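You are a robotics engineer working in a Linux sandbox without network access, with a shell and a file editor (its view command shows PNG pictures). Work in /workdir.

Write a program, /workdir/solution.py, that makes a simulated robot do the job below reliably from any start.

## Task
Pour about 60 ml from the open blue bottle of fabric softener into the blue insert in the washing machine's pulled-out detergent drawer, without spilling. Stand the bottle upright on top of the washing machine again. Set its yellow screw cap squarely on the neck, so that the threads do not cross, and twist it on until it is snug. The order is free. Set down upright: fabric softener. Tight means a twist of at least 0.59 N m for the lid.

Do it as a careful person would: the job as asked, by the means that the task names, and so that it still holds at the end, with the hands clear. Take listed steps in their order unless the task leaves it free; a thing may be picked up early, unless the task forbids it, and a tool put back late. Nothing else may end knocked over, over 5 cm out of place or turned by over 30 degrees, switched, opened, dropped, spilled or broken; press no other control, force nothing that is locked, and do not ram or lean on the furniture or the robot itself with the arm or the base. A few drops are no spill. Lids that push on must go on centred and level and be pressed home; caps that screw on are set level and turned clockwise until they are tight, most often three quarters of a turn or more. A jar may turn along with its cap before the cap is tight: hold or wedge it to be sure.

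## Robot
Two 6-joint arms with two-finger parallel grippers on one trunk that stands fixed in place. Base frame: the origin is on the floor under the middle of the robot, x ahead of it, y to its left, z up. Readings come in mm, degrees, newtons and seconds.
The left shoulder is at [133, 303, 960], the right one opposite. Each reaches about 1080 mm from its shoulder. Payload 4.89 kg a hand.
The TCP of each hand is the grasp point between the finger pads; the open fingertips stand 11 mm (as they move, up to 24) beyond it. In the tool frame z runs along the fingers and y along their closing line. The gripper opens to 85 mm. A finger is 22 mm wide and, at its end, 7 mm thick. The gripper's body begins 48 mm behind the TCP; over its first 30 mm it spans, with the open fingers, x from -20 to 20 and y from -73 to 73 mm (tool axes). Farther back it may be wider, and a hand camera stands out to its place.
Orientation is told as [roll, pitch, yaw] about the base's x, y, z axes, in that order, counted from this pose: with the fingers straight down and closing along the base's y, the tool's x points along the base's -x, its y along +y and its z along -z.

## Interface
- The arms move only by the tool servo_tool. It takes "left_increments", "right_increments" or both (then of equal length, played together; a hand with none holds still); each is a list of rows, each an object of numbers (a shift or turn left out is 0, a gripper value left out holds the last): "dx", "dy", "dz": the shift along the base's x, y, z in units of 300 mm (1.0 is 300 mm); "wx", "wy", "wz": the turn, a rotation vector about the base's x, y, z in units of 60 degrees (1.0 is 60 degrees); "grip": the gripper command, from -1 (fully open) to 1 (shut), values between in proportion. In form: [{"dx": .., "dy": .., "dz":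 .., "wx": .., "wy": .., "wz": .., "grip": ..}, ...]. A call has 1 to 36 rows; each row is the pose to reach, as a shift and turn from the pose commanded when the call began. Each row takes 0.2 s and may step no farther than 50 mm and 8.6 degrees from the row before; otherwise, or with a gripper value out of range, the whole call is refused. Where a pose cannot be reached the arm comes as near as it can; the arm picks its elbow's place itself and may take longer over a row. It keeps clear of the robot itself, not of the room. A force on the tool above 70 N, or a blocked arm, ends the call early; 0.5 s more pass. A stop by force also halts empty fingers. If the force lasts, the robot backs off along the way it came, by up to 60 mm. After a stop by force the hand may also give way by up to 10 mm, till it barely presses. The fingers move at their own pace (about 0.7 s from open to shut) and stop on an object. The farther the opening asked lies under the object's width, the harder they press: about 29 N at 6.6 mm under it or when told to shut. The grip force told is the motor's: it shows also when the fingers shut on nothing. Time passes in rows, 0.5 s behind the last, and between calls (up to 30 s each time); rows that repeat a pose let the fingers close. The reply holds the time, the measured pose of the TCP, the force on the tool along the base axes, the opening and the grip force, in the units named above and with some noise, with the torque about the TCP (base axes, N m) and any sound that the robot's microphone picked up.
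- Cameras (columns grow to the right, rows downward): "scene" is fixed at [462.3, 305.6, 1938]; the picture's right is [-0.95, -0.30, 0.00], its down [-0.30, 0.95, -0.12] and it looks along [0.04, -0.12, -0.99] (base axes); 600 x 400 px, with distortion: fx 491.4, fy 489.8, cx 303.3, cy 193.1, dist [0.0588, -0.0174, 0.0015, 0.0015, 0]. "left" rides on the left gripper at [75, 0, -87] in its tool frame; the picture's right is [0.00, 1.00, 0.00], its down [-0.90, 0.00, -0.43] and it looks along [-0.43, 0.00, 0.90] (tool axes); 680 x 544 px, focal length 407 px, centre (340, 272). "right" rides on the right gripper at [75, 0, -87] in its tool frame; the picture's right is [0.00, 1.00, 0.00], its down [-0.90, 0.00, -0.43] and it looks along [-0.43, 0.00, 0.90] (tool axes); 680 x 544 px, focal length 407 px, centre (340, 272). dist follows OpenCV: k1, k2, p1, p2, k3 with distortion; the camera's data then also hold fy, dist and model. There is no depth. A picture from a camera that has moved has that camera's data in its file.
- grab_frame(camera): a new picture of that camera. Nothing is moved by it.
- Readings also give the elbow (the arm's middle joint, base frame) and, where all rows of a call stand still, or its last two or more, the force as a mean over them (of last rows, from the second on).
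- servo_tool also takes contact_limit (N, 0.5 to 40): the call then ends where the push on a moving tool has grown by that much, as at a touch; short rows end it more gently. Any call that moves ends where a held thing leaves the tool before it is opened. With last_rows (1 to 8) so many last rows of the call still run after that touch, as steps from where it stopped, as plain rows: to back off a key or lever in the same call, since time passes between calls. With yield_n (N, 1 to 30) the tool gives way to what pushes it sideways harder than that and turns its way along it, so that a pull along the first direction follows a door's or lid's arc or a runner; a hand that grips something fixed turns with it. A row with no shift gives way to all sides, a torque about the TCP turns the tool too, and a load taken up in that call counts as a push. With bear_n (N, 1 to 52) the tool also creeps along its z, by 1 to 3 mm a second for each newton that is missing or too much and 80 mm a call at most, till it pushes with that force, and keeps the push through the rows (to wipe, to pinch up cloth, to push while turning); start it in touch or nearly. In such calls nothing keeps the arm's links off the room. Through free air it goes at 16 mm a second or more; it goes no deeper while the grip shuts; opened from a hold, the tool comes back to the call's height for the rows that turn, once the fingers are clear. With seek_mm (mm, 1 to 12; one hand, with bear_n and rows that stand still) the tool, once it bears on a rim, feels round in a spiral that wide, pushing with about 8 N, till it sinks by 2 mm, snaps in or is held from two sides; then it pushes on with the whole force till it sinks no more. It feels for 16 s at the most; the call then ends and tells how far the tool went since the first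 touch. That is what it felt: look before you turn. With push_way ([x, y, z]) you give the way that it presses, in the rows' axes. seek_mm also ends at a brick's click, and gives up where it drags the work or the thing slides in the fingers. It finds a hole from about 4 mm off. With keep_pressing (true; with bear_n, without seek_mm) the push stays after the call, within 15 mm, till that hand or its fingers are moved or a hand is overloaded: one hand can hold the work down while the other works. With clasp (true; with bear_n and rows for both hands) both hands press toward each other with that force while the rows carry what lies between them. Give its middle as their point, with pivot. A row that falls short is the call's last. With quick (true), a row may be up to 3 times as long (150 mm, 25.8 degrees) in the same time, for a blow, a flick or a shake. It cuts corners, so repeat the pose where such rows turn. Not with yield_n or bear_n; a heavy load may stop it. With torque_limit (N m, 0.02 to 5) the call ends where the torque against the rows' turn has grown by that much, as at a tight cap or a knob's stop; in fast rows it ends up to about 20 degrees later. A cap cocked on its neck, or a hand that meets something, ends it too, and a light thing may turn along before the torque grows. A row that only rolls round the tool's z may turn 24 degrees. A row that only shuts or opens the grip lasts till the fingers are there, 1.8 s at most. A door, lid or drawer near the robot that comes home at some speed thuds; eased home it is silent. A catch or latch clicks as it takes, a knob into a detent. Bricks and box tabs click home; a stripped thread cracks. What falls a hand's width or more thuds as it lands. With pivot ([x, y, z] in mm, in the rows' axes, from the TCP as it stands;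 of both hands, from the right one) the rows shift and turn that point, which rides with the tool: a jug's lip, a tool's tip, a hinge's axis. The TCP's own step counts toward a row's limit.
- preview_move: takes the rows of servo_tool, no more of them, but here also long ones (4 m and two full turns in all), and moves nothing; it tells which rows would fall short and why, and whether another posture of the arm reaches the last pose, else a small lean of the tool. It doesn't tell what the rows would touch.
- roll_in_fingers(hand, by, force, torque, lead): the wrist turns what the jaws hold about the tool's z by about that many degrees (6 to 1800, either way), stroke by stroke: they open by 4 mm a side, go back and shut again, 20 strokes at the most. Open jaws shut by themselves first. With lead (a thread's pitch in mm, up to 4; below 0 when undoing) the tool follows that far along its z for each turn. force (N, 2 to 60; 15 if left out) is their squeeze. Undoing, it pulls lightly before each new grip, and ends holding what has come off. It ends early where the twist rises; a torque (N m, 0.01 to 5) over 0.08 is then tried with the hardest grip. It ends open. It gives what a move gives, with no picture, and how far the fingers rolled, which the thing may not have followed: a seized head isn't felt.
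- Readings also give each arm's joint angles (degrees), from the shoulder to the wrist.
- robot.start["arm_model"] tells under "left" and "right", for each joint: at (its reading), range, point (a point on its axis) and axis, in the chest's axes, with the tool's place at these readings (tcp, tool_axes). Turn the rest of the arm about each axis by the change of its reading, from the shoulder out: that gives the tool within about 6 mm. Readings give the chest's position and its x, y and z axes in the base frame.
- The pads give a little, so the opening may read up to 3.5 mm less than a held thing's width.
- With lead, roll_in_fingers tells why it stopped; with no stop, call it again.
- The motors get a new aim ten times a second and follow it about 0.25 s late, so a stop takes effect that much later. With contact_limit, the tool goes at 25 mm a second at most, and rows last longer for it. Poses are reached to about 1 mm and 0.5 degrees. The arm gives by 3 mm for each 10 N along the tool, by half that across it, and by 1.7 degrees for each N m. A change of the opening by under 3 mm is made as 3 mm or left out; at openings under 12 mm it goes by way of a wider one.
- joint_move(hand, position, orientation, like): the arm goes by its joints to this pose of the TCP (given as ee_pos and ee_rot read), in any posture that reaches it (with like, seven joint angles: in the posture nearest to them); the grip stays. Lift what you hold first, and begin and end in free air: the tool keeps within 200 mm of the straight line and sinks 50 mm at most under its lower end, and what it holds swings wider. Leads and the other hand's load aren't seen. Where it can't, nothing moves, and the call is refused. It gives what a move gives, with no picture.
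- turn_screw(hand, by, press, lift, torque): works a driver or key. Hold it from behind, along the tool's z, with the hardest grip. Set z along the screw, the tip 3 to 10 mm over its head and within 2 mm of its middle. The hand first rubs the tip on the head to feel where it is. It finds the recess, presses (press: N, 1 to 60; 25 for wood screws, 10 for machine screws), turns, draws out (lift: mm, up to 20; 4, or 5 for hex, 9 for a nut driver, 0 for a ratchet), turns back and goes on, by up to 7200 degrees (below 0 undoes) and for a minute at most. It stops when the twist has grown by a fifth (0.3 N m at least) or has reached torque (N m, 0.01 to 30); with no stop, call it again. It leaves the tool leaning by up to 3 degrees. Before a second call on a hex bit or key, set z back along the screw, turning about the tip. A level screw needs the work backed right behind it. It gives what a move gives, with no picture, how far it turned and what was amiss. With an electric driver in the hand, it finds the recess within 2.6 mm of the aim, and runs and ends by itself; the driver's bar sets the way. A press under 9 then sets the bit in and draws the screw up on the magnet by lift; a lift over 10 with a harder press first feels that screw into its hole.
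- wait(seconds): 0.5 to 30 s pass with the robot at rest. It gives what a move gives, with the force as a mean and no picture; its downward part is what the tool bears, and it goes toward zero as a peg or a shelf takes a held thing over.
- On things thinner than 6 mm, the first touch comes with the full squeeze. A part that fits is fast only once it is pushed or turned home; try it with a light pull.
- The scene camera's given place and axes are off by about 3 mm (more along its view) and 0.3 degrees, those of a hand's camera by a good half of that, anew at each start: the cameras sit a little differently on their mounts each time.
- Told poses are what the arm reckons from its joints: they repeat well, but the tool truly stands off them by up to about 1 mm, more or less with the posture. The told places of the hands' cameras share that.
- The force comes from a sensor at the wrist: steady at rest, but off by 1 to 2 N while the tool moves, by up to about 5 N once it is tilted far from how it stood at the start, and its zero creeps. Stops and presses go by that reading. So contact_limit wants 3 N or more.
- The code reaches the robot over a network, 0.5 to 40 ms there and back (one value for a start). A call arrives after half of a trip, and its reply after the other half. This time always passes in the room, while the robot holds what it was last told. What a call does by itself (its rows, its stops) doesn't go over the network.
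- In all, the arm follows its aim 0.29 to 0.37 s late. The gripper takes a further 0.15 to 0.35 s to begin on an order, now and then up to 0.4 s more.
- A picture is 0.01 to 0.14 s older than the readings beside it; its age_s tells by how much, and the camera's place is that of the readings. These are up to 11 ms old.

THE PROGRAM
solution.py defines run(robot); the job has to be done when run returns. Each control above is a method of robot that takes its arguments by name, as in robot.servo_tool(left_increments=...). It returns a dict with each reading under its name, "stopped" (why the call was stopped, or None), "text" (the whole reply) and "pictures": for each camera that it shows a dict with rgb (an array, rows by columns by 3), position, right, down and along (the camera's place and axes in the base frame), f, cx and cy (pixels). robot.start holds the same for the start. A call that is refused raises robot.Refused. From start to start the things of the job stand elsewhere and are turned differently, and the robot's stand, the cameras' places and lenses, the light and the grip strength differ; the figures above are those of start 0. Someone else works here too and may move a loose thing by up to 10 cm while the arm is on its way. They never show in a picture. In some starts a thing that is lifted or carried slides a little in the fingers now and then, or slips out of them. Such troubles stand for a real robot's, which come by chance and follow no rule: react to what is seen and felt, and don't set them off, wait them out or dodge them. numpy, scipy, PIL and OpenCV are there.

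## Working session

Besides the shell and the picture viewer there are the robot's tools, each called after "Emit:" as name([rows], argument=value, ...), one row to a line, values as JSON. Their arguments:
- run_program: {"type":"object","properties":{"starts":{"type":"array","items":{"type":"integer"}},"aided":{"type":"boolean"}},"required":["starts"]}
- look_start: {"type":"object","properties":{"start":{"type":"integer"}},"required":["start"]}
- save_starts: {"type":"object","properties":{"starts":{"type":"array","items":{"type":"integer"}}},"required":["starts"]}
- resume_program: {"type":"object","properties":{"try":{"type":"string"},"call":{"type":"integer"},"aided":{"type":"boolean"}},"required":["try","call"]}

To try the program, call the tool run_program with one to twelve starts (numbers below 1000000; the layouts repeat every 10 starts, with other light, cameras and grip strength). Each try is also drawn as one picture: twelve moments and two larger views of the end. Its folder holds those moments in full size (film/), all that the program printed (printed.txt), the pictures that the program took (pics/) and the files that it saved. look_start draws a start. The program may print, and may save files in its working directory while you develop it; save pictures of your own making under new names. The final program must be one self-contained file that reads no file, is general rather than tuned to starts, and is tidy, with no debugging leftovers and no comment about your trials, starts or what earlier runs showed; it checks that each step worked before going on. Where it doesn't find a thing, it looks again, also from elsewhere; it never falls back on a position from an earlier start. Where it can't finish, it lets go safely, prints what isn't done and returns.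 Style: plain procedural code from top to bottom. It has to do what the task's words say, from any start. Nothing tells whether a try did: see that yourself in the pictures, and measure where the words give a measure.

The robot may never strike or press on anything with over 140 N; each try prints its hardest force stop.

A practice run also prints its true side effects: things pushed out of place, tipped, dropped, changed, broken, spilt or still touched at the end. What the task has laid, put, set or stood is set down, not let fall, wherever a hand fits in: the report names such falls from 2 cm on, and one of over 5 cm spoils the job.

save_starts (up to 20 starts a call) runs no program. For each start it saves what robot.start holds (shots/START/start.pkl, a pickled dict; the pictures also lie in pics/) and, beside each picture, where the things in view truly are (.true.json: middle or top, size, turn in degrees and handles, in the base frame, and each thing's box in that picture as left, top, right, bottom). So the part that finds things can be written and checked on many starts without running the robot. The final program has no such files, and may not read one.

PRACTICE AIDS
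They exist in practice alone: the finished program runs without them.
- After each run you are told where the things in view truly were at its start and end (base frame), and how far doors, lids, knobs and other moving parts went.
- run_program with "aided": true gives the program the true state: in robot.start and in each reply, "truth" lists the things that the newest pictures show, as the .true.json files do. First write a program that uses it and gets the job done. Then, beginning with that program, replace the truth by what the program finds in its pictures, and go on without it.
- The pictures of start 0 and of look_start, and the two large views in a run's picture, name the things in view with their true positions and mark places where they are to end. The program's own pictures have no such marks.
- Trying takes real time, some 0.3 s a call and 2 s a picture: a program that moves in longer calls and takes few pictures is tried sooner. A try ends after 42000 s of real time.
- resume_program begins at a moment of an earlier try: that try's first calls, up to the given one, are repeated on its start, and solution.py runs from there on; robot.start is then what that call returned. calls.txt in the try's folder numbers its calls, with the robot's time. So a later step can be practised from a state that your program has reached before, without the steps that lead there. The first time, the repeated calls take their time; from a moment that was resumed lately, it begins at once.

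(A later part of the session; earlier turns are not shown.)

```bash
cd /workdir; ls; ls dev runs; cat dev/lib0.py
```

```text
dev
pics
runs
shots
solution.py
start0
dev:
a.png
b.png
crop.py
e1.py
e2.py
e3.py
e4.py
e5.py
e6.py
lib0.py
mont.py
ov.py
ov_left.png
ov_right.png
ov_scene.png
t1.py

runs:
002_start1
003_start1
004_start1
005_start1
006_start1
007_start1
008_start1
009_start1
import numpy as np, cv2, pickle, json
from scipy.spatial.transform import Rotation as Rot
np.set_printoptions(precision=2, suppress=True, linewidth=200)
R0 = np.diag([-1., 1., -1.])
def unit(v):
    v = np.asarray(v, float); return v / np.linalg.norm(v)
def rot(axis, deg):
    return Rot.from_rotvec(unit(axis) * np.radians(deg)).as_matrix()
def pose_of(r, hand):
    return np.array(r[hand + '_ee_pos'], float), Rot.from_euler('xyz', r[hand + '_ee_rot'], degrees=True).as_matrix() @ R0
def frame(z, xhint):
    z = unit(z); x = np.asarray(xhint, float); x = unit(x - z * (x @ z)); return np.column_stack([x, np.cross(z, x), z])
def rv(R): return Rot.from_matrix(R).as_rotvec()
class Arm:
    def __init__(s, start, hand):
        m = start['arm_model'][hand]; k = [0, 1, 3, 4, 5, 6]
        C = np.array(start['chest axes']).T; c = np.array(start['chest position'])
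        s.at = np.array(m['at'])[k]; s.ax = np.array([unit(C @ m['axis'][i]) for i in k]); s.pt = np.array(m['point'])[k] @ C.T + c
        s.rng = np.array(m['range'])[k]; s.tcp = C @ m['tcp'] + c
        s.R = Rot.from_matrix(C @ np.array(m['tool_axes']).T).as_matrix()
    def fk(s, q):
        R = np.eye(3); t = np.zeros(3); P = []; A = []
        for i in range(6):
            P.append(R @ s.pt[i] + t); A.append(R @ s.ax[i])
            Ri = cv2.Rodrigues(s.ax[i] * np.radians(q[i] - s.at[i]))[0]
            t = t + R @ (s.pt[i] - Ri @ s.pt[i]); R = R @ Ri
        return R @ s.tcp + t, R @ s.R, np.array(P), np.array(A)
    def ik(s, p, R, q, n=30):
        q = np.array(q, float)
        for _ in range(n):
            pp, RR, P, A = s.fk(q)
            e = np.r_[(p - pp) / 300, cv2.Rodrigues(R @ RR.T)[0].ravel()]
            if np.abs(e).max() < 1e-3: return q, True
            J = np.vstack([np.cross(A, pp - P).T / 300, A.T])
            d = J.T @ np.linalg.solve(J @ J.T + 1e-4 * np.eye(6), e)
            d *= min(1, 0.3 / np.abs(d).max())
            q = np.clip(q + np.degrees(d), s.rng[:, 0], s.rng[:, 1])
        return q, False
def q_of(r, hand): return np.array(r[hand + '_joint angles'])[[0, 1, 3, 4, 5, 6]]
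def interp(p0, Ra, p1, Rb, step=40., turn=7.):
    w = rv(Rb @ Ra.T); n = int(max(1, np.ceil(np.linalg.norm(p1 - p0) / step), np.ceil(np.degrees(np.linalg.norm(w)) / turn)))
    return [(p0 + (p1 - p0) * k / n, Rot.from_rotvec(w * k / n).as_matrix() @ Ra) for k in range(1, n + 1)]
S = {}
def init(robot):
    S['robot'] = robot; S['r'] = robot.start
    for h in ('left', 'right'): S[h] = pose_of(robot.start, h)
def row(p0, Ra, p, R, grip=None):
    d = (p - p0) / 300; w = np.degrees(rv(R @ Ra.T)) / 60
    o = dict(dx=d[0], dy=d[1], dz=d[2], wx=w[0], wy=w[1], wz=w[2])
    if grip is not None: o['grip'] = grip
    return {k: float(v) for k, v in o.items()}
def play(hand, poses, grip=None, **kw):
    for i in range(0, len(poses), 36):
        ch = poses[i:i + 36]
        r = S['robot'].servo_tool(**{hand + '_increments': [row(*S[hand], p, R, grip) for p, R in ch]}, **kw)
        S['r'] = r
        if r['stopped']:
            print('STOP', r['text']); S[hand] = pose_of(r, hand); return r
        S[hand] = ch[-1]
        pm, Rm = pose_of(r, hand)
        if np.linalg.norm(pm - ch[-1][0]) > 6 or np.degrees(np.linalg.norm(rv(Rm @ ch[-1][1].T))) > 3:
            print('SHORT', pm, ch[-1][0]); S[hand] = (pm, Rm); return r
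    return r
def move(hand, p, R=None, step=40., turn=7., grip=None, **kw):
    R = S[hand][1] if R is None else R
    return play(hand, interp(*S[hand], np.array(p, float), R, step, turn), grip, **kw)
def gripto(hand, g):
    return play(hand, [S[hand]], g)
def truth(r, name):
    for t in r.get('truth', []):
        if t['name'] == name: return t
def project(cam, P):
    d = np.asarray(P, float) - cam['position']
    z = d @ cam['along']; x = d @ cam['right'] / z; y = d @ cam['down'] / z
    if 'dist' in cam:
        k1, k2, p1, p2, k3 = cam['dist']; r2 = x * x + y * y; g = 1 + k1 * r2 + k2 * r2 ** 2 + k3 * r2 ** 3
        x, y = x * g + 2 * p1 * x * y + p2 * (r2 + 2 * x * x), y * g + p1 * (r2 + 2 * y * y) + 2 * p2 * x * y
    return np.stack([cam['cx'] + cam['f'] * x, cam['cy'] + cam.get('fy', cam['f']) * y], -1)
def rays(cam, uv):
    uv = np.asarray(uv, float).reshape(-1, 2)
    K = np.array([[cam['f'], 0, cam['cx']], [0, cam.get('fy', cam['f']), cam['cy']], [0, 0, 1]])
    n = cv2.undistortPoints(uv[:, None], K, np.array(cam.get('dist', np.zeros(5)), float))[:, 0]
    return n[:, :1] * cam['right'] + n[:, 1:] * cam['down'] + cam['along']
def on_plane(cam, uv, z):
    d = rays(cam, uv); return cam['position'] + d * ((z - cam['position'][2]) / d[:, 2:])
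def look_pose(campos, target, up=(0, 0, 1)):
    a = unit(np.array(target, float) - campos); up = np.array(up, float); d = -unit(up - a * (up @ a)); r = np.cross(d, a)
    Ct = np.column_stack([[0, 1, 0], unit([-0.903, 0, -0.43]), unit([-0.43, 0, 0.903])])
    R = np.column_stack([r, d, a]) @ Ct.T
    return np.array(campos, float) - R @ [75, 0, -87], R
import warnings; warnings.simplefilter('ignore')
def eul(R): return Rot.from_matrix(R @ R0).as_euler('xyz', degrees=True).tolist()
def azdir(az, pitch=0): a, p = np.radians([az, pitch]); return np.array([np.cos(a) * np.cos(p), np.sin(a) * np.cos(p), -np.sin(p)])
def jmove(hand, p, R, like):
    r = S['robot'].joint_move(hand=hand, position=[float(v) for v in p], orientation=eul(R), like=like); S['r'] = r
    S[hand] = (np.array(p, float), R); return r
def brief(tag, r, h):
    print(tag, 't', r['time_s'], 'p', r[h + '_ee_pos'], 'F', r[h + '_contact_force'], 'mF', r.get(h + '_mean force'), 'T', r[h + '_torque'], 'gap', r[h + '_finger_gap'], r[h + '_grasp_force'], 'q', np.round(q_of(r, h)), r['stopped'], [l for l in r['text'].split('\n') if not l.startswith(('left', 'right', 'time', 'chest'))])
def load_cam(path):
    from PIL import Image
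    c = json.load(open(path.replace('.png', '.json')))
    for k in ('position', 'right', 'down', 'along'): c[k] = np.array(c[k])
    c['rgb'] = np.array(Image.open(path).convert('RGB')); return c
```

```bash
cd /workdir; cat dev/e3.py; echo ------; cat dev/e5.py; echo ------; cat dev/e6.py; echo -----; cat shots/1/pics/000_scene.true.json; cat shots/1/pics/000_scene.json
```

```text
def pour_pose(lipxy, az, tilt, lipz):
    R = rot(azdir(az), -tilt) @ frame(azdir(az), [0, 0, 1])
    side = frame(azdir(az), [0, 0, 1]).T @ azdir(az + 90)
    lip = np.array([122, 0, 8]) + 21.5 * side
    return np.array([*lipxy, lipz]) - R @ lip, R
def run(robot):
    init(robot)
    b = truth(robot.start, 'fabric softener'); c = np.array(b['centre']); ins = np.array(truth(robot.start, 'detergent insert')['centre'])
    az = 80
    R = frame(azdir(az), [0, 0, 1])
    brief('jm', jmove('right', c - azdir(az) * 200 + [0, 0, 170], R, [30, 10, 0, 95, 40, -50, 0]), 'right')
    brief('pre', move('right', c - azdir(az) * 120 + [0, 0, -21], R), 'right')
    brief('in', move('right', c + [0, 0, -21] - azdir(az) * 8, R, step=15), 'right')
    brief('grip', gripto('right', 1), 'right')
    brief('lift', move('right', S['right'][0] + [0, 0, 30], step=10), 'right')
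    lip = ins[:2] - 10 * azdir(150)[:2]
    def lz(t): return np.interp(t, [0, 30, 50, 60, 70, 80, 90], [1112, 1085, 1030, 985, 930, 880, 862])
    brief('carry', move('right', *pour_pose(lip, 58, 0, lz(0)), step=20, turn=4), 'right')
    brief('w', robot.wait(seconds=4), 'right')
    brief('tilt', play('right', [pour_pose(lip, 58, t, lz(t)) for t in range(3, 82, 3)]), 'right')
    brief('l', move('left', [330, 60, 1250]), 'left')
    brief('l', move('left', [340, 20, 1000]), 'left')
    robot.grab_frame(camera='left')
    for t in range(83, 91, 1):
        r = play('right', [pour_pose(lip, 58, t, lz(t))]); print(t, r['time_s'], r['right_contact_force'])
        for k in range(6):
            r = robot.wait(seconds=0.5 if k < 3 else 2); print(t, r['time_s'], r['right_mean force'], r['right_torque'], r['right_ee_pos'], [l for l in r['text'].split('\n') if not l.startswith(('left', 'right', 'time', 'chest'))])
            if k in (0, 5): g = robot.grab_frame(camera='left')
    print(g['truth'])
    brief('l', move('left', [320, 40, 1150]), 'left')
    brief('back', play('right', [pour_pose(lip, 58, t, lz(t)) for t in range(87, -1, -3)]), 'right')
    brief('w', robot.wait(seconds=4), 'right')
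    g = robot.grab_frame(camera='left')
    print(g['truth'])
------
def extra(r): return [l for l in r['text'].split('\n') if not l.startswith(('left', 'right', 'time', 'chest'))]
def tr(robot, cam='right'):
    g = robot.grab_frame(camera=cam)
    print('   truth', [(t['name'], t['centre'], t.get('yaw'), t.get('tilt')) for t in g['truth'] if t['name'] in ('lid', 'fabric softener')])
def run(robot):
    init(robot)
    c = np.array([568., 220, 850]); cap = np.array([800., 220, 850]); up = np.array([0, 0, 1.])
    az = 80
    R = frame(azdir(az), [0, 0, 1])
    brief('jm', jmove('right', c - azdir(az) * 200 + 300 * up, R, [30, 10, 0, 95, 40, -50, 0]), 'right')
    brief('pre', move('right', c - azdir(az) * 120 + 84 * up, R), 'right')
    brief('in', move('right', c + 84 * up - azdir(az) * 4, R, step=20), 'right')
    brief('grip', gripto('right', 1), 'right')
    # neck probe
    brief('l', move('left', c + 380 * up), 'left'); tr(robot, 'left')
    for h in (275, 262, 250, 240):
        brief('l', move('left', c + h * up, contact_limit=6), 'left')
        brief('neck %d' % h, gripto('left', 1), 'left')
        gripto('left', -0.7)
    brief('l', move('left', c + 380 * up, grip=-1), 'left')
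    brief('l', move('left', cap + 300 * up), 'left')
    brief('l', move('left', cap + 110 * up), 'left'); tr(robot, 'left')
    brief('l', move('left', cap + 30 * up, step=20), 'left'); tr(robot, 'left')
    brief('cap', gripto('left', 1), 'left'); tr(robot, 'left')
    brief('l', move('left', cap + 330 * up), 'left')
    brief('l', move('left', c + 330 * up), 'left'); tr(robot, 'left')
    brief('l', move('left', c + 303 * up), 'left')
    for k in range(3):
        r = move('left', c + 245 * up, step=3, contact_limit=6); brief('down', r, 'left')
        if r['stopped']: break
    brief('w', robot.wait(seconds=0.5), 'left'); tr(robot, 'left'); tr(robot, 'right')
    for k in range(3):
        r = robot.roll_in_fingers(hand='left', by=360, force=15, torque=0.75, lead=3); print(r['text']); tr(robot, 'left')
        if 'twist' in r['text']: break
------
def extra(r): return [l for l in r['text'].split('\n') if not l.startswith(('left', 'right', 'time', 'chest'))]
def tr(robot, cam='right'):
    g = robot.grab_frame(camera=cam)
    print('   truth', [(t['name'], t['centre'], t.get('yaw'), t.get('tilt')) for t in g['truth'] if t['name'] in ('lid', 'fabric softener')])
def both(tag, r):
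    brief(tag, r, 'left'); print('      rot', r['left_ee_rot'], 'right F', r['right_contact_force'], 'T', r['right_torque'], r['right_ee_pos'])
def run(robot):
    init(robot)
    both('off', move('left', [571, 218.5, 1147]))
    r = robot.servo_tool(left_increments=[{}] * 3, bear_n=8, seek_mm=5); both('seek', r); tr(robot, 'left')
    r = robot.servo_tool(left_increments=[{}] * 6, bear_n=8); both('bear', r); tr(robot, 'left')
    S['left'] = pose_of(r, 'left')
    # turn by hand rows
    for k in range(4):
        rows = [dict(wz=-8 * j / 60) for j in range(1, 6)]
        r = robot.servo_tool(left_increments=rows, bear_n=5, torque_limit=0.3); both('turn', r)
    tr(robot, 'left')
    for k in range(3):
        r = robot.roll_in_fingers(hand='left', by=720, force=25, torque=0.8, lead=3); both('roll', r); tr(robot, 'left')
        if 'stopped' in r['text']: break
    S['left'] = pose_of(r, 'left')
    both('grip', gripto('left', 1))
    for k in range(4):
        r = robot.servo_tool(left_increments=[dict(wz=-0.5 / 60), dict(wz=-1 / 60), dict(wz=-1 / 60), dict(wz=-1 / 60)]); both('test', r)
        if abs(r['left_torque'][2]) > 0.7: break
    tr(robot, 'left')
-----
{"time_s": 0.0, "things": [{"name": "fabric softener", "centre": [568.0, 220.0, 981.0], "size": [112.0, 66.0, 263.0], "yaw": -100.0, "tilt": 0, "foot_top_z": [850.0, 1113.0], "box": [304, 201, 347, 239]}, {"name": "detergent insert", "centre": [454.0, -8.0, 766.0], "size": [110.0, 110.0, 50.0], "yaw": 0.0, "tilt": 0, "foot_top_z": [741.0, 791.0], "box": [248, 138, 292, 184]}, {"name": "washing machine top", "top": [640.0, 310.0, 850.0], "size": [360.0, 520.0], "yaw": -90.0}, {"name": "gall soap bottle cap", "centre": [672.0, 410.0, 1019.0], "size": [35.0, 35.0, 20.0], "yaw": -90.0, "tilt": 0, "foot_top_z": [1009.0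, 1029.0], "box": [372, 285, 389, 301]}, {"name": "gall soap bottle", "centre": [672.0, 410.0, 938.0], "size": [60.0, 60.0, 176.0], "yaw": -90.0, "tilt": 0, "foot_top_z": [850.0, 1026.0], "box": [358, 275, 389, 303]}]}{"position": [640.1, 191.1, 1958.4], "right": [-0.4247, 0.9053, 0.0], "down": [0.8974, 0.421, -0.1318], "along": [-0.1193, -0.056, -0.9913], "f": 384.3, "cx": 303.3, "cy": 193.1, "fy": 383.0, "dist": [0.0588, -0.0174, 0.0015, 0.0015, 0], "model": "radial", "age_s": 0.049}
```

```bash
cd /workdir; cat dev/mont.py dev/crop.py; python dev/mont.py dev/a.png 4 480 $(for i in 0 1 2 3 4 5 6 7 8 9 10 11; do echo shots/$i/pics/000_scene.png; done); python - <<'E'
import pickle,json
for s in range(20):
    st=pickle.load(open(f'shots/{s}/start.pkl','rb'))
    T={}
    for c in ('scene','left','right'):
        for t in json.load(open(f'shots/{s}/pics/000_{c}.true.json'))['things']: T[t['name']]=t
    print(s, st['left_ee_pos'], st['right_ee_pos'], st['chest position'], {k[:9]:(v.get('centre',v.get('top')),v.get('yaw')) for k,v in T.items() if 'cap' not in k})
E
```

```text
import sys, numpy as np, cv2
from PIL import Image
out, cols, w = sys.argv[1], int(sys.argv[2]), int(sys.argv[3]); ims=[]
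for f in sys.argv[4:]:
    a=np.array(Image.open(f).convert('RGB')); h=int(w*0.8); b=np.zeros((h,w,3),np.uint8)
    s=min(w/a.shape[1],h/a.shape[0]); a=cv2.resize(a,None,fx=s,fy=s,interpolation=cv2.INTER_AREA if s<1 else cv2.INTER_CUBIC); b[:a.shape[0],:a.shape[1]]=a[:h,:w]
    cv2.putText(b,'/'.join(f.split('/')[-3:]).replace('/pics','').replace('.png',''),(3,14),0,0.45,(255,0,0),1); ims.append(b)
while len(ims)%cols: ims.append(0*ims[0])
Image.fromarray(np.vstack([np.hstack(ims[i:i+cols]) for i in range(0,len(ims),cols)])).save(out)
import sys, numpy as np, cv2
from PIL import Image
out=sys.argv[1]; k=int(sys.argv[2]); ims=[]
for spec in sys.argv[3:]:
    f,box=spec.split(':'); x0,y0,x1,y1=map(int,box.split(','))
    a=np.array(Image.open(f).convert('RGB'))[y0:y1,x0:x1]; a=cv2.resize(a,None,fx=k,fy=k,interpolation=cv2.INTER_CUBIC)
    for x in range((x0+19)//20*20,x1,20): cv2.line(a,(int((x-x0+.5)*k),0),(int((x-x0+.5)*k),8),(255,0,0)); cv2.putText(a,str(x),(int((x-x0)*k)-10,20),0,0.4,(255,0,0))
    for y in range((y0+19)//20*20,y1,20): cv2.line(a,(0,int((y-y0+.5)*k)),(8,int((y-y0+.5)*k)),(255,0,0)); cv2.putText(a,str(y),(10,int((y-y0)*k)+5),0,0.4,(255,0,0))
    ims.append(a)
h=max(a.shape[0] for a in ims); Image.fromarray(np.hstack([np.pad(a,((0,h-a.shape[0]),(0,0),(0,0))) for a in ims])).save(out)
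0 [347.2, 439.8, 1252.9] [383.9, 52.1, 1224.0] [-0.2, 0.2, 960.1] {'fabric so': ([456.0, 386.0, 981.0], -44.0), 'detergent': ([467.0, 19.0, 766.0], -173.0), 'washing m': ([640.0, 310.0, 850.0], -90.0)}
1 [424.6, 414.5, 1259.2] [383.5, -58.2, 1223.7] [0.0, 0.2, 960.1] {'fabric so': ([568.0, 220.0, 981.0], -100.0), 'detergent': ([454.0, -8.0, 766.0], 0.0), 'washing m': ([640.0, 310.0, 850.0], -90.0), 'gall soap': ([672.0, 410.0, 938.0], -90.0)}
2 [377.8, 286.7, 1296.2] [387.9, -11.5, 1223.9] [0.1, 0.1, 960.0] {'fabric so': ([497.0, 192.0, 981.0], -97.0), 'detergent': ([455.0, 15.0, 766.0], 40.0), 'washing m': ([640.0, 310.0, 850.0], -90.0)}
3 [393.7, 399.4, 1284.6] [386.1, -39.0, 1285.7] [-0.1, -0.0, 960.2] {'fabric so': ([701.0, 348.0, 981.0], -5.0), 'detergent': ([526.0, -4.0, 766.0], 90.0), 'washing m': ([690.0, 310.0, 850.0], -90.0)}
4 [328.7, 342.2, 1320.5] [387.9, -5.7, 1224.0] [-0.0, 0.1, 959.9] {'fabric so': ([527.0, 337.0, 981.0], 127.0), 'detergent': ([504.0, -8.0, 766.0], 0.0), 'washing m': ([690.0, 310.0, 850.0], -90.0)}
5 [402.5, 251.0, 1272.3] [384.8, -48.7, 1280.0] [-0.1, 0.1, 960.0] {'fabric so': ([571.0, 129.0, 981.0], 14.0), 'detergent': ([454.0, -8.0, 766.0], 0.0), 'washing m': ([640.0, 310.0, 850.0], -90.0)}
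6 [346.4, 324.0, 1319.9] [387.6, 3.6, 1224.1] [0.0, -0.0, 959.9] {'fabric so': ([560.0, 230.0, 981.0], 173.0), 'detergent': ([500.0, 18.0, 766.0], -23.0), 'washing m': ([690.0, 310.0, 850.0], -90.0)}
7 [347.3, 173.4, 1283.0] [351.2, -164.5, 1284.2] [-0.3, 0.1, 959.9] {'fabric so': ([744.0, 77.0, 981.0], -115.0), 'detergent': ([329.0, -100.0, 766.0], -148.0), 'washing m': ([672.0, -21.0, 850.0], -135.0)}
8 [413.5, 377.8, 1287.6] [386.6, 27.7, 1224.4] [0.2, 0.0, 960.1] {'fabric so': ([466.0, 274.0, 981.0], 13.0), 'detergent': ([397.0, 39.0, 766.0], 169.0), 'washing m': ([590.0, 310.0, 850.0], -90.0)}
9 [433.2, 431.4, 1281.3] [386.6, -30.0, 1224.9] [0.0, -0.0, 960.0] {'fabric so': ([521.0, 347.0, 981.0], 179.0), 'detergent': ([454.0, -8.0, 766.0], 0.0), 'washing m': ([640.0, 310.0, 850.0], -90.0)}
10 [358.5, 430.9, 1258.8] [387.4, 22.7, 1224.4] [0.1, -0.1, 960.0] {'fabric so': ([456.0, 386.0, 981.0], -44.0), 'detergent': ([467.0, 19.0, 766.0], -173.0), 'washing m': ([640.0, 310.0, 850.0], -90.0)}
11 [390.9, 401.2, 1314.1] [387.1, -24.2, 1224.0] [-0.2, -0.1, 959.8] {'fabric so': ([568.0, 220.0, 981.0], -100.0), 'detergent': ([454.0, -8.0, 766.0], 0.0), 'washing m': ([640.0, 310.0, 850.0], -90.0)}
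12 [361.0, 307.4, 1335.6] [381.0, -73.2, 1224.6] [0.1, -0.0, 960.0] {'fabric so': ([497.0, 192.0, 981.0], -97.0), 'detergent': ([455.0, 15.0, 766.0], 40.0), 'washing m': ([640.0, 310.0, 850.0], -90.0)}
13 [405.1, 387.0, 1274.1] [385.1, -47.8, 1254.0] [-0.1, 0.0, 960.0] {'fabric so': ([701.0, 348.0, 981.0], -5.0), 'detergent': ([526.0, -4.0, 766.0], 90.0), 'washing m': ([690.0, 310.0, 850.0], -90.0)}
14 [366.2, 424.3, 1264.1] [387.7, 9.6, 1224.1] [0.0, -0.2, 960.0] {'fabric so': ([527.0, 337.0, 981.0], 127.0), 'detergent': ([504.0, -8.0, 766.0], 0.0), 'washing m': ([690.0, 310.0, 850.0], -90.0)}
15 [404.0, 248.7, 1267.2] [382.4, -66.5, 1267.4] [-0.0, -0.0, 959.9] {'fabric so': ([571.0, 129.0, 981.0], 14.0), 'detergent': ([454.0, -8.0, 766.0], 0.0), 'washing m': ([640.0, 310.0, 850.0], -90.0)}
16 [451.9, 331.7, 1267.9] [387.1, -26.3, 1255.5] [-0.0, -0.1, 959.9] {'fabric so': ([560.0, 230.0, 981.0], 173.0), 'detergent': ([500.0, 18.0, 766.0], -23.0), 'washing m': ([690.0, 310.0, 850.0], -90.0)}
17 [350.6, 166.8, 1335.3] [355.1, -155.7, 1329.3] [-0.1, 0.1, 960.1] {'fabric so': ([744.0, 77.0, 981.0], -115.0), 'detergent': ([329.0, -100.0, 766.0], -148.0), 'washing m': ([672.0, -21.0, 850.0], -135.0)}
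18 [386.2, 406.2, 1246.1] [387.2, -16.2, 1224.7] [0.0, -0.0, 960.1] {'fabric so': ([466.0, 274.0, 981.0], 13.0), 'detergent': ([397.0, 39.0, 766.0], 169.0), 'washing m': ([590.0, 310.0, 850.0], -90.0)}
19 [354.7, 315.0, 1329.9] [387.9, 14.9, 1223.9] [-0.0, 0.1, 960.0] {'fabric so': ([521.0, 347.0, 981.0], 179.0), 'detergent': ([454.0, -8.0, 766.0], 0.0), 'washing m': ([640.0, 310.0, 850.0], -90.0)}
```

View /workdir/dev/a.png

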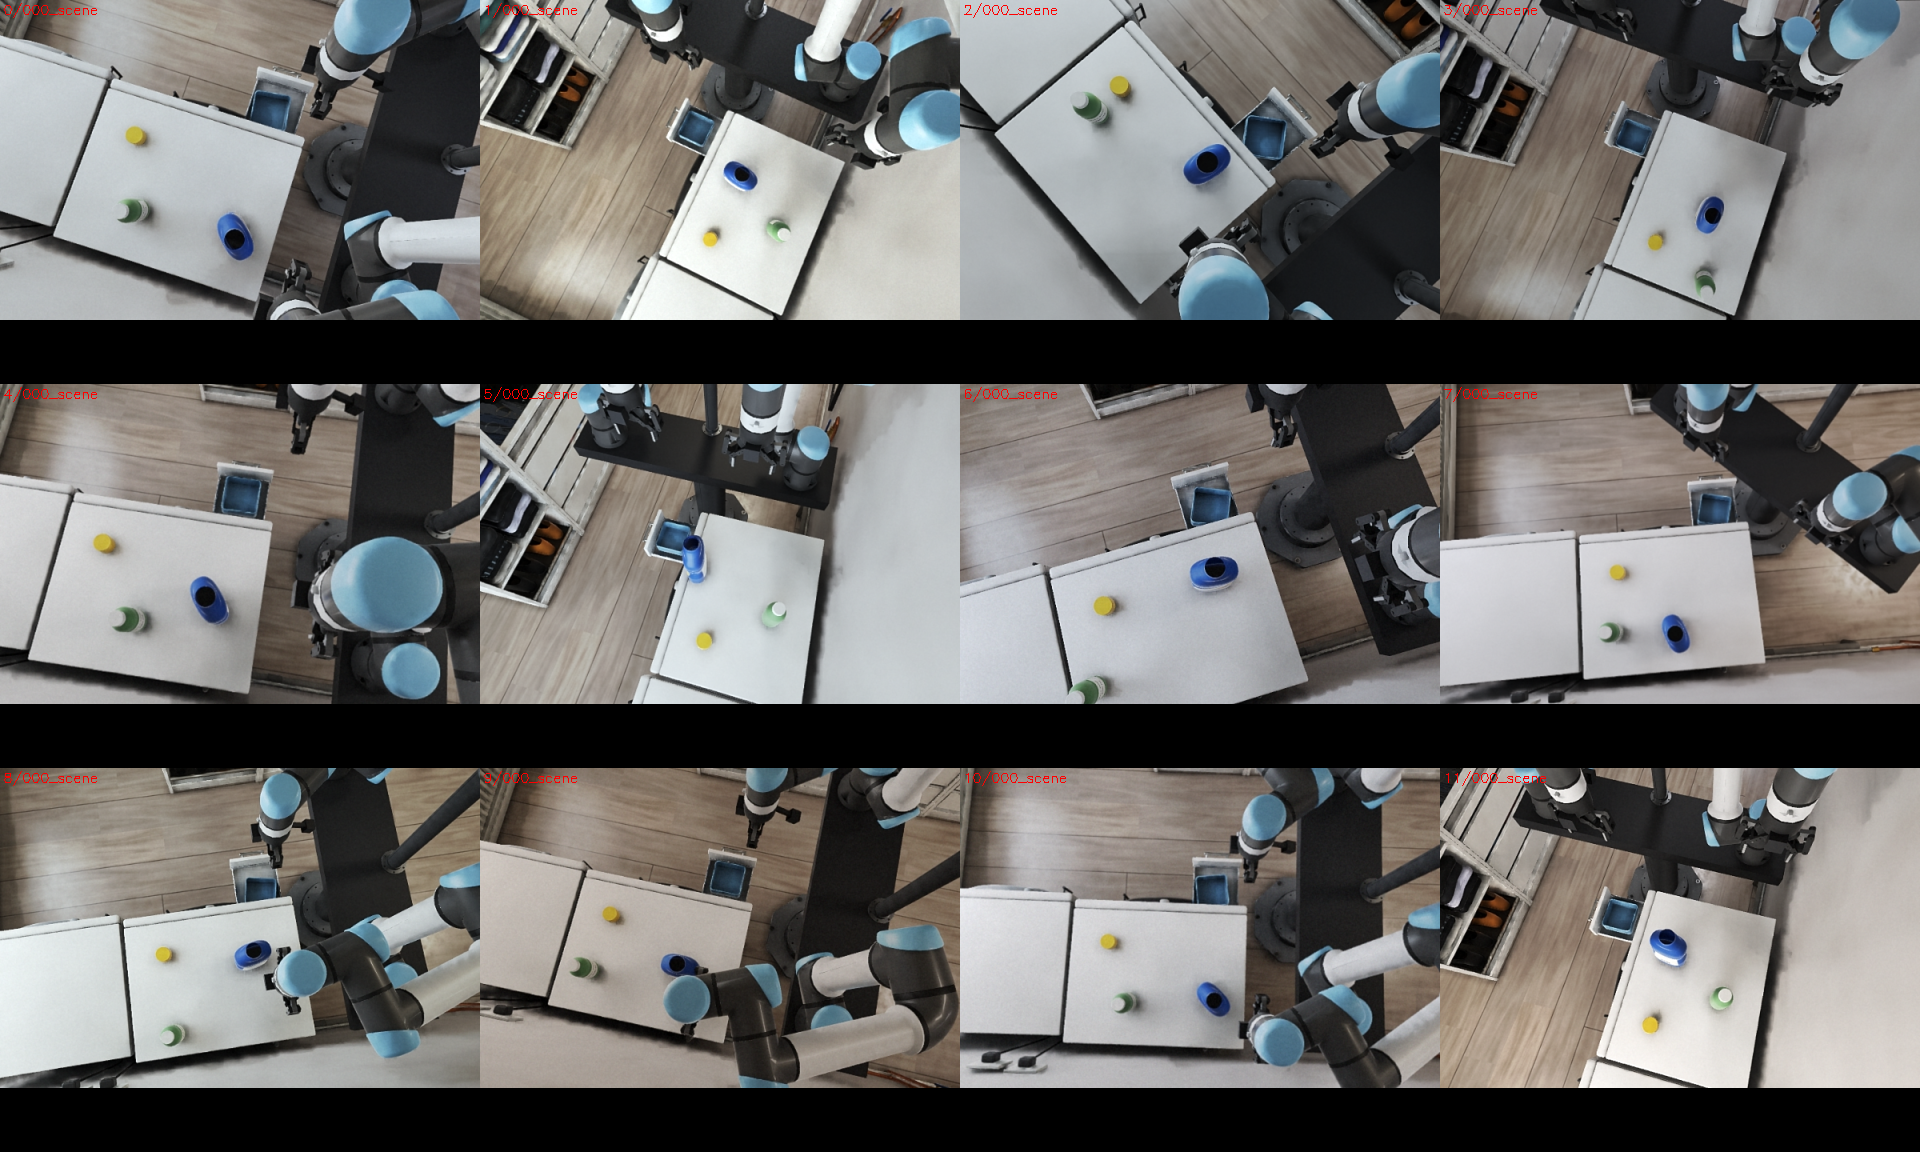

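```bash
cd /workdir; python - <<'E'
import pickle,json,numpy as np
np.set_printoptions(precision=3,suppress=True,linewidth=200)
st=pickle.load(open('shots/0/start.pkl','rb'))
print(st.keys())
for h in ('left','right'):
    m=st['arm_model'][h]
    for k,v in m.items(): print(h,k,np.array(v).tolist())
E
grep -v "^ *$" runs/006_start1/printed.txt | cut -c1-200 | head -60
```

```text
dict_keys(['stopped', 'text', 'time_s', 'left_ee_pos', 'left_ee_rot', 'left_contact_force', 'left_torque', 'left_finger_gap', 'left_grasp_force', 'left_joint angles', 'left_elbow', 'right_ee_pos', 'right_ee_rot', 'right_contact_force', 'right_torque', 'right_finger_gap', 'right_grasp_force', 'right_joint angles', 'right_elbow', 'chest position', 'chest axes', 'pictures', 'arm_model'])
left at [-31.74, -28.52, 0.0, 94.23, 65.79, 90.0, -31.71]
left range [[-170.0, 170.0], [-95.0, 112.0], [0.0, 0.0], [2.0, 164.0], [-66.0, 273.0], [-170.0, 170.0], [-175.0, 175.0]]
left point [[60.0, 420.0, 0.0], [132.6, 302.6, 0.0], [132.6, 302.6, 0.0], [-108.9, 307.3, 373.4], [195.0, 495.3, 534.6], [261.8, 387.3, 534.6], [347.0, 440.0, 434.8]]
left axis [[0.0, 0.0, -1.0], [-0.5261, 0.8504, 0.0], [0.0, 0.0, 0.0], [-0.5261, 0.8504, 0.0], [0.5261, -0.8504, 0.0], [0.8504, 0.5261, 0.0014], [-0.0012, -0.0008, 1.0]]
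left slides [False, False, False, False, False, False, False]
left tcp [347.1, 440.1, 292.7]
left tool_axes [[-1.0, -0.0007, -0.0012], [-0.0007, 1.0, 0.0008], [0.0012, 0.0008, -1.0]]
right at [42.01, 10.12, 0.0, 66.97, 77.12, 89.99, 42.01]
right range [[-170.0, 170.0], [-95.0, 112.0], [0.0, 0.0], [2.0, 164.0], [-66.0, 273.0], [-170.0, 170.0], [-175.0, 175.0]]
right point [[60.0, -420.0, 0.0], [-32.3, -317.5, 0.0], [-32.3, -317.5, 0.0], [110.8, -364.8, 418.4], [394.8, -109.1, 505.9], [309.8, -14.7, 505.9], [384.1, 52.2, 406.0]]
right axis [[0.0, 0.0, 1.0], [-0.6692, 0.7431, 0.0], [0.0, 0.0, 0.0], [-0.6692, 0.7431, 0.0], [0.6692, -0.7431, 0.0], [-0.7431, -0.6692, -0.0004], [0.0002, 0.0004, -1.0]]
right slides [False, False, False, False, False, False, False]
right tcp [384.1, 52.3, 263.9]
right tool_axes [[-1.0, 0.0, -0.0002], [0.0, 1.0, 0.0004], [0.0002, 0.0004, -1.0]]
92 121.9 [-0.6, 1.6, -3.6]
92 122.9 [-0.5, 1.45, -3.59] [-0.17, 0.01, -0.2] [561.2, -84.5, 887.7] []
92 124.0 [-0.5, 1.42, -3.33] [-0.17, 0.0, -0.22] [561.2, -84.5, 887.7] []
92 125.0 [-0.5, 1.43, -3.16] [-0.17, 0.01, -0.2] [561.2, -84.5, 887.7] []
92 126.0 [-0.49, 1.42, -2.99] [-0.15, 0.0, -0.22] [561.2, -84.5, 887.7] []
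92 127.0 [-0.49, 1.43, -2.87] [-0.18, 0.02, -0.21] [561.2, -84.5, 887.8] []
92 128.0 [-0.48, 1.42, -2.76] [-0.16, 0.0, -0.24] [561.2, -84.5, 887.8] []
real 1.4903080463409424
92 129.5 [-0.5, 1.43, -2.76] [-0.16, 0.01, -0.24] [561.2, -84.5, 887.8] []
92 131.0 [-0.48, 1.41, -2.77] [-0.16, 0.0, -0.22] [561.2, -84.5, 887.8] []
92 132.5 [-0.49, 1.42, -2.78] [-0.16, 0.0, -0.22] [561.2, -84.5, 887.8] []
92 134.0 [-0.51, 1.43, -2.77] [-0.15, 0.0, -0.23] [561.2, -84.5, 887.8] []
92 135.5 [-0.53, 1.39, -2.73] [-0.17, 0.01, -0.2] [561.2, -84.5, 887.8] []
```

```bash
cd /workdir; ls runs/005_start1/film runs/009_start1/film; python dev/mont.py dev/a.png 3 640 runs/005_start1/film/*{03,05,08}*.png runs/009_start1/film/*{01,06,11}*.png 2>&1 | tail -1
```

```text
runs/005_start1/film:
00_0s.png
01_14s.png
02_30s.png
03_41s.png
04_52s.png
05_64s.png
06_70s.png
07_82s.png
08_93s.png
09_105s.png
10_119s.png
11_134s.png

runs/009_start1/film:
00_0s.png
01_7s.png
02_16s.png
03_23s.png
04_30s.png
05_36s.png
06_48s.png
07_64s.png
08_69s.png
09_99s.png
10_106s.png
11_106s.png
```

```bash
cd /workdir; python dev/mont.py dev/a.png 3 640 runs/005_start1/film/0{3,5,8}_*.png runs/009_start1/film/{01,06,11}_*.png; ls -la dev/a.png
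```

```text
-rw-r--r-- 1 agent agent 1178217 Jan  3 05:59 dev/a.png
```

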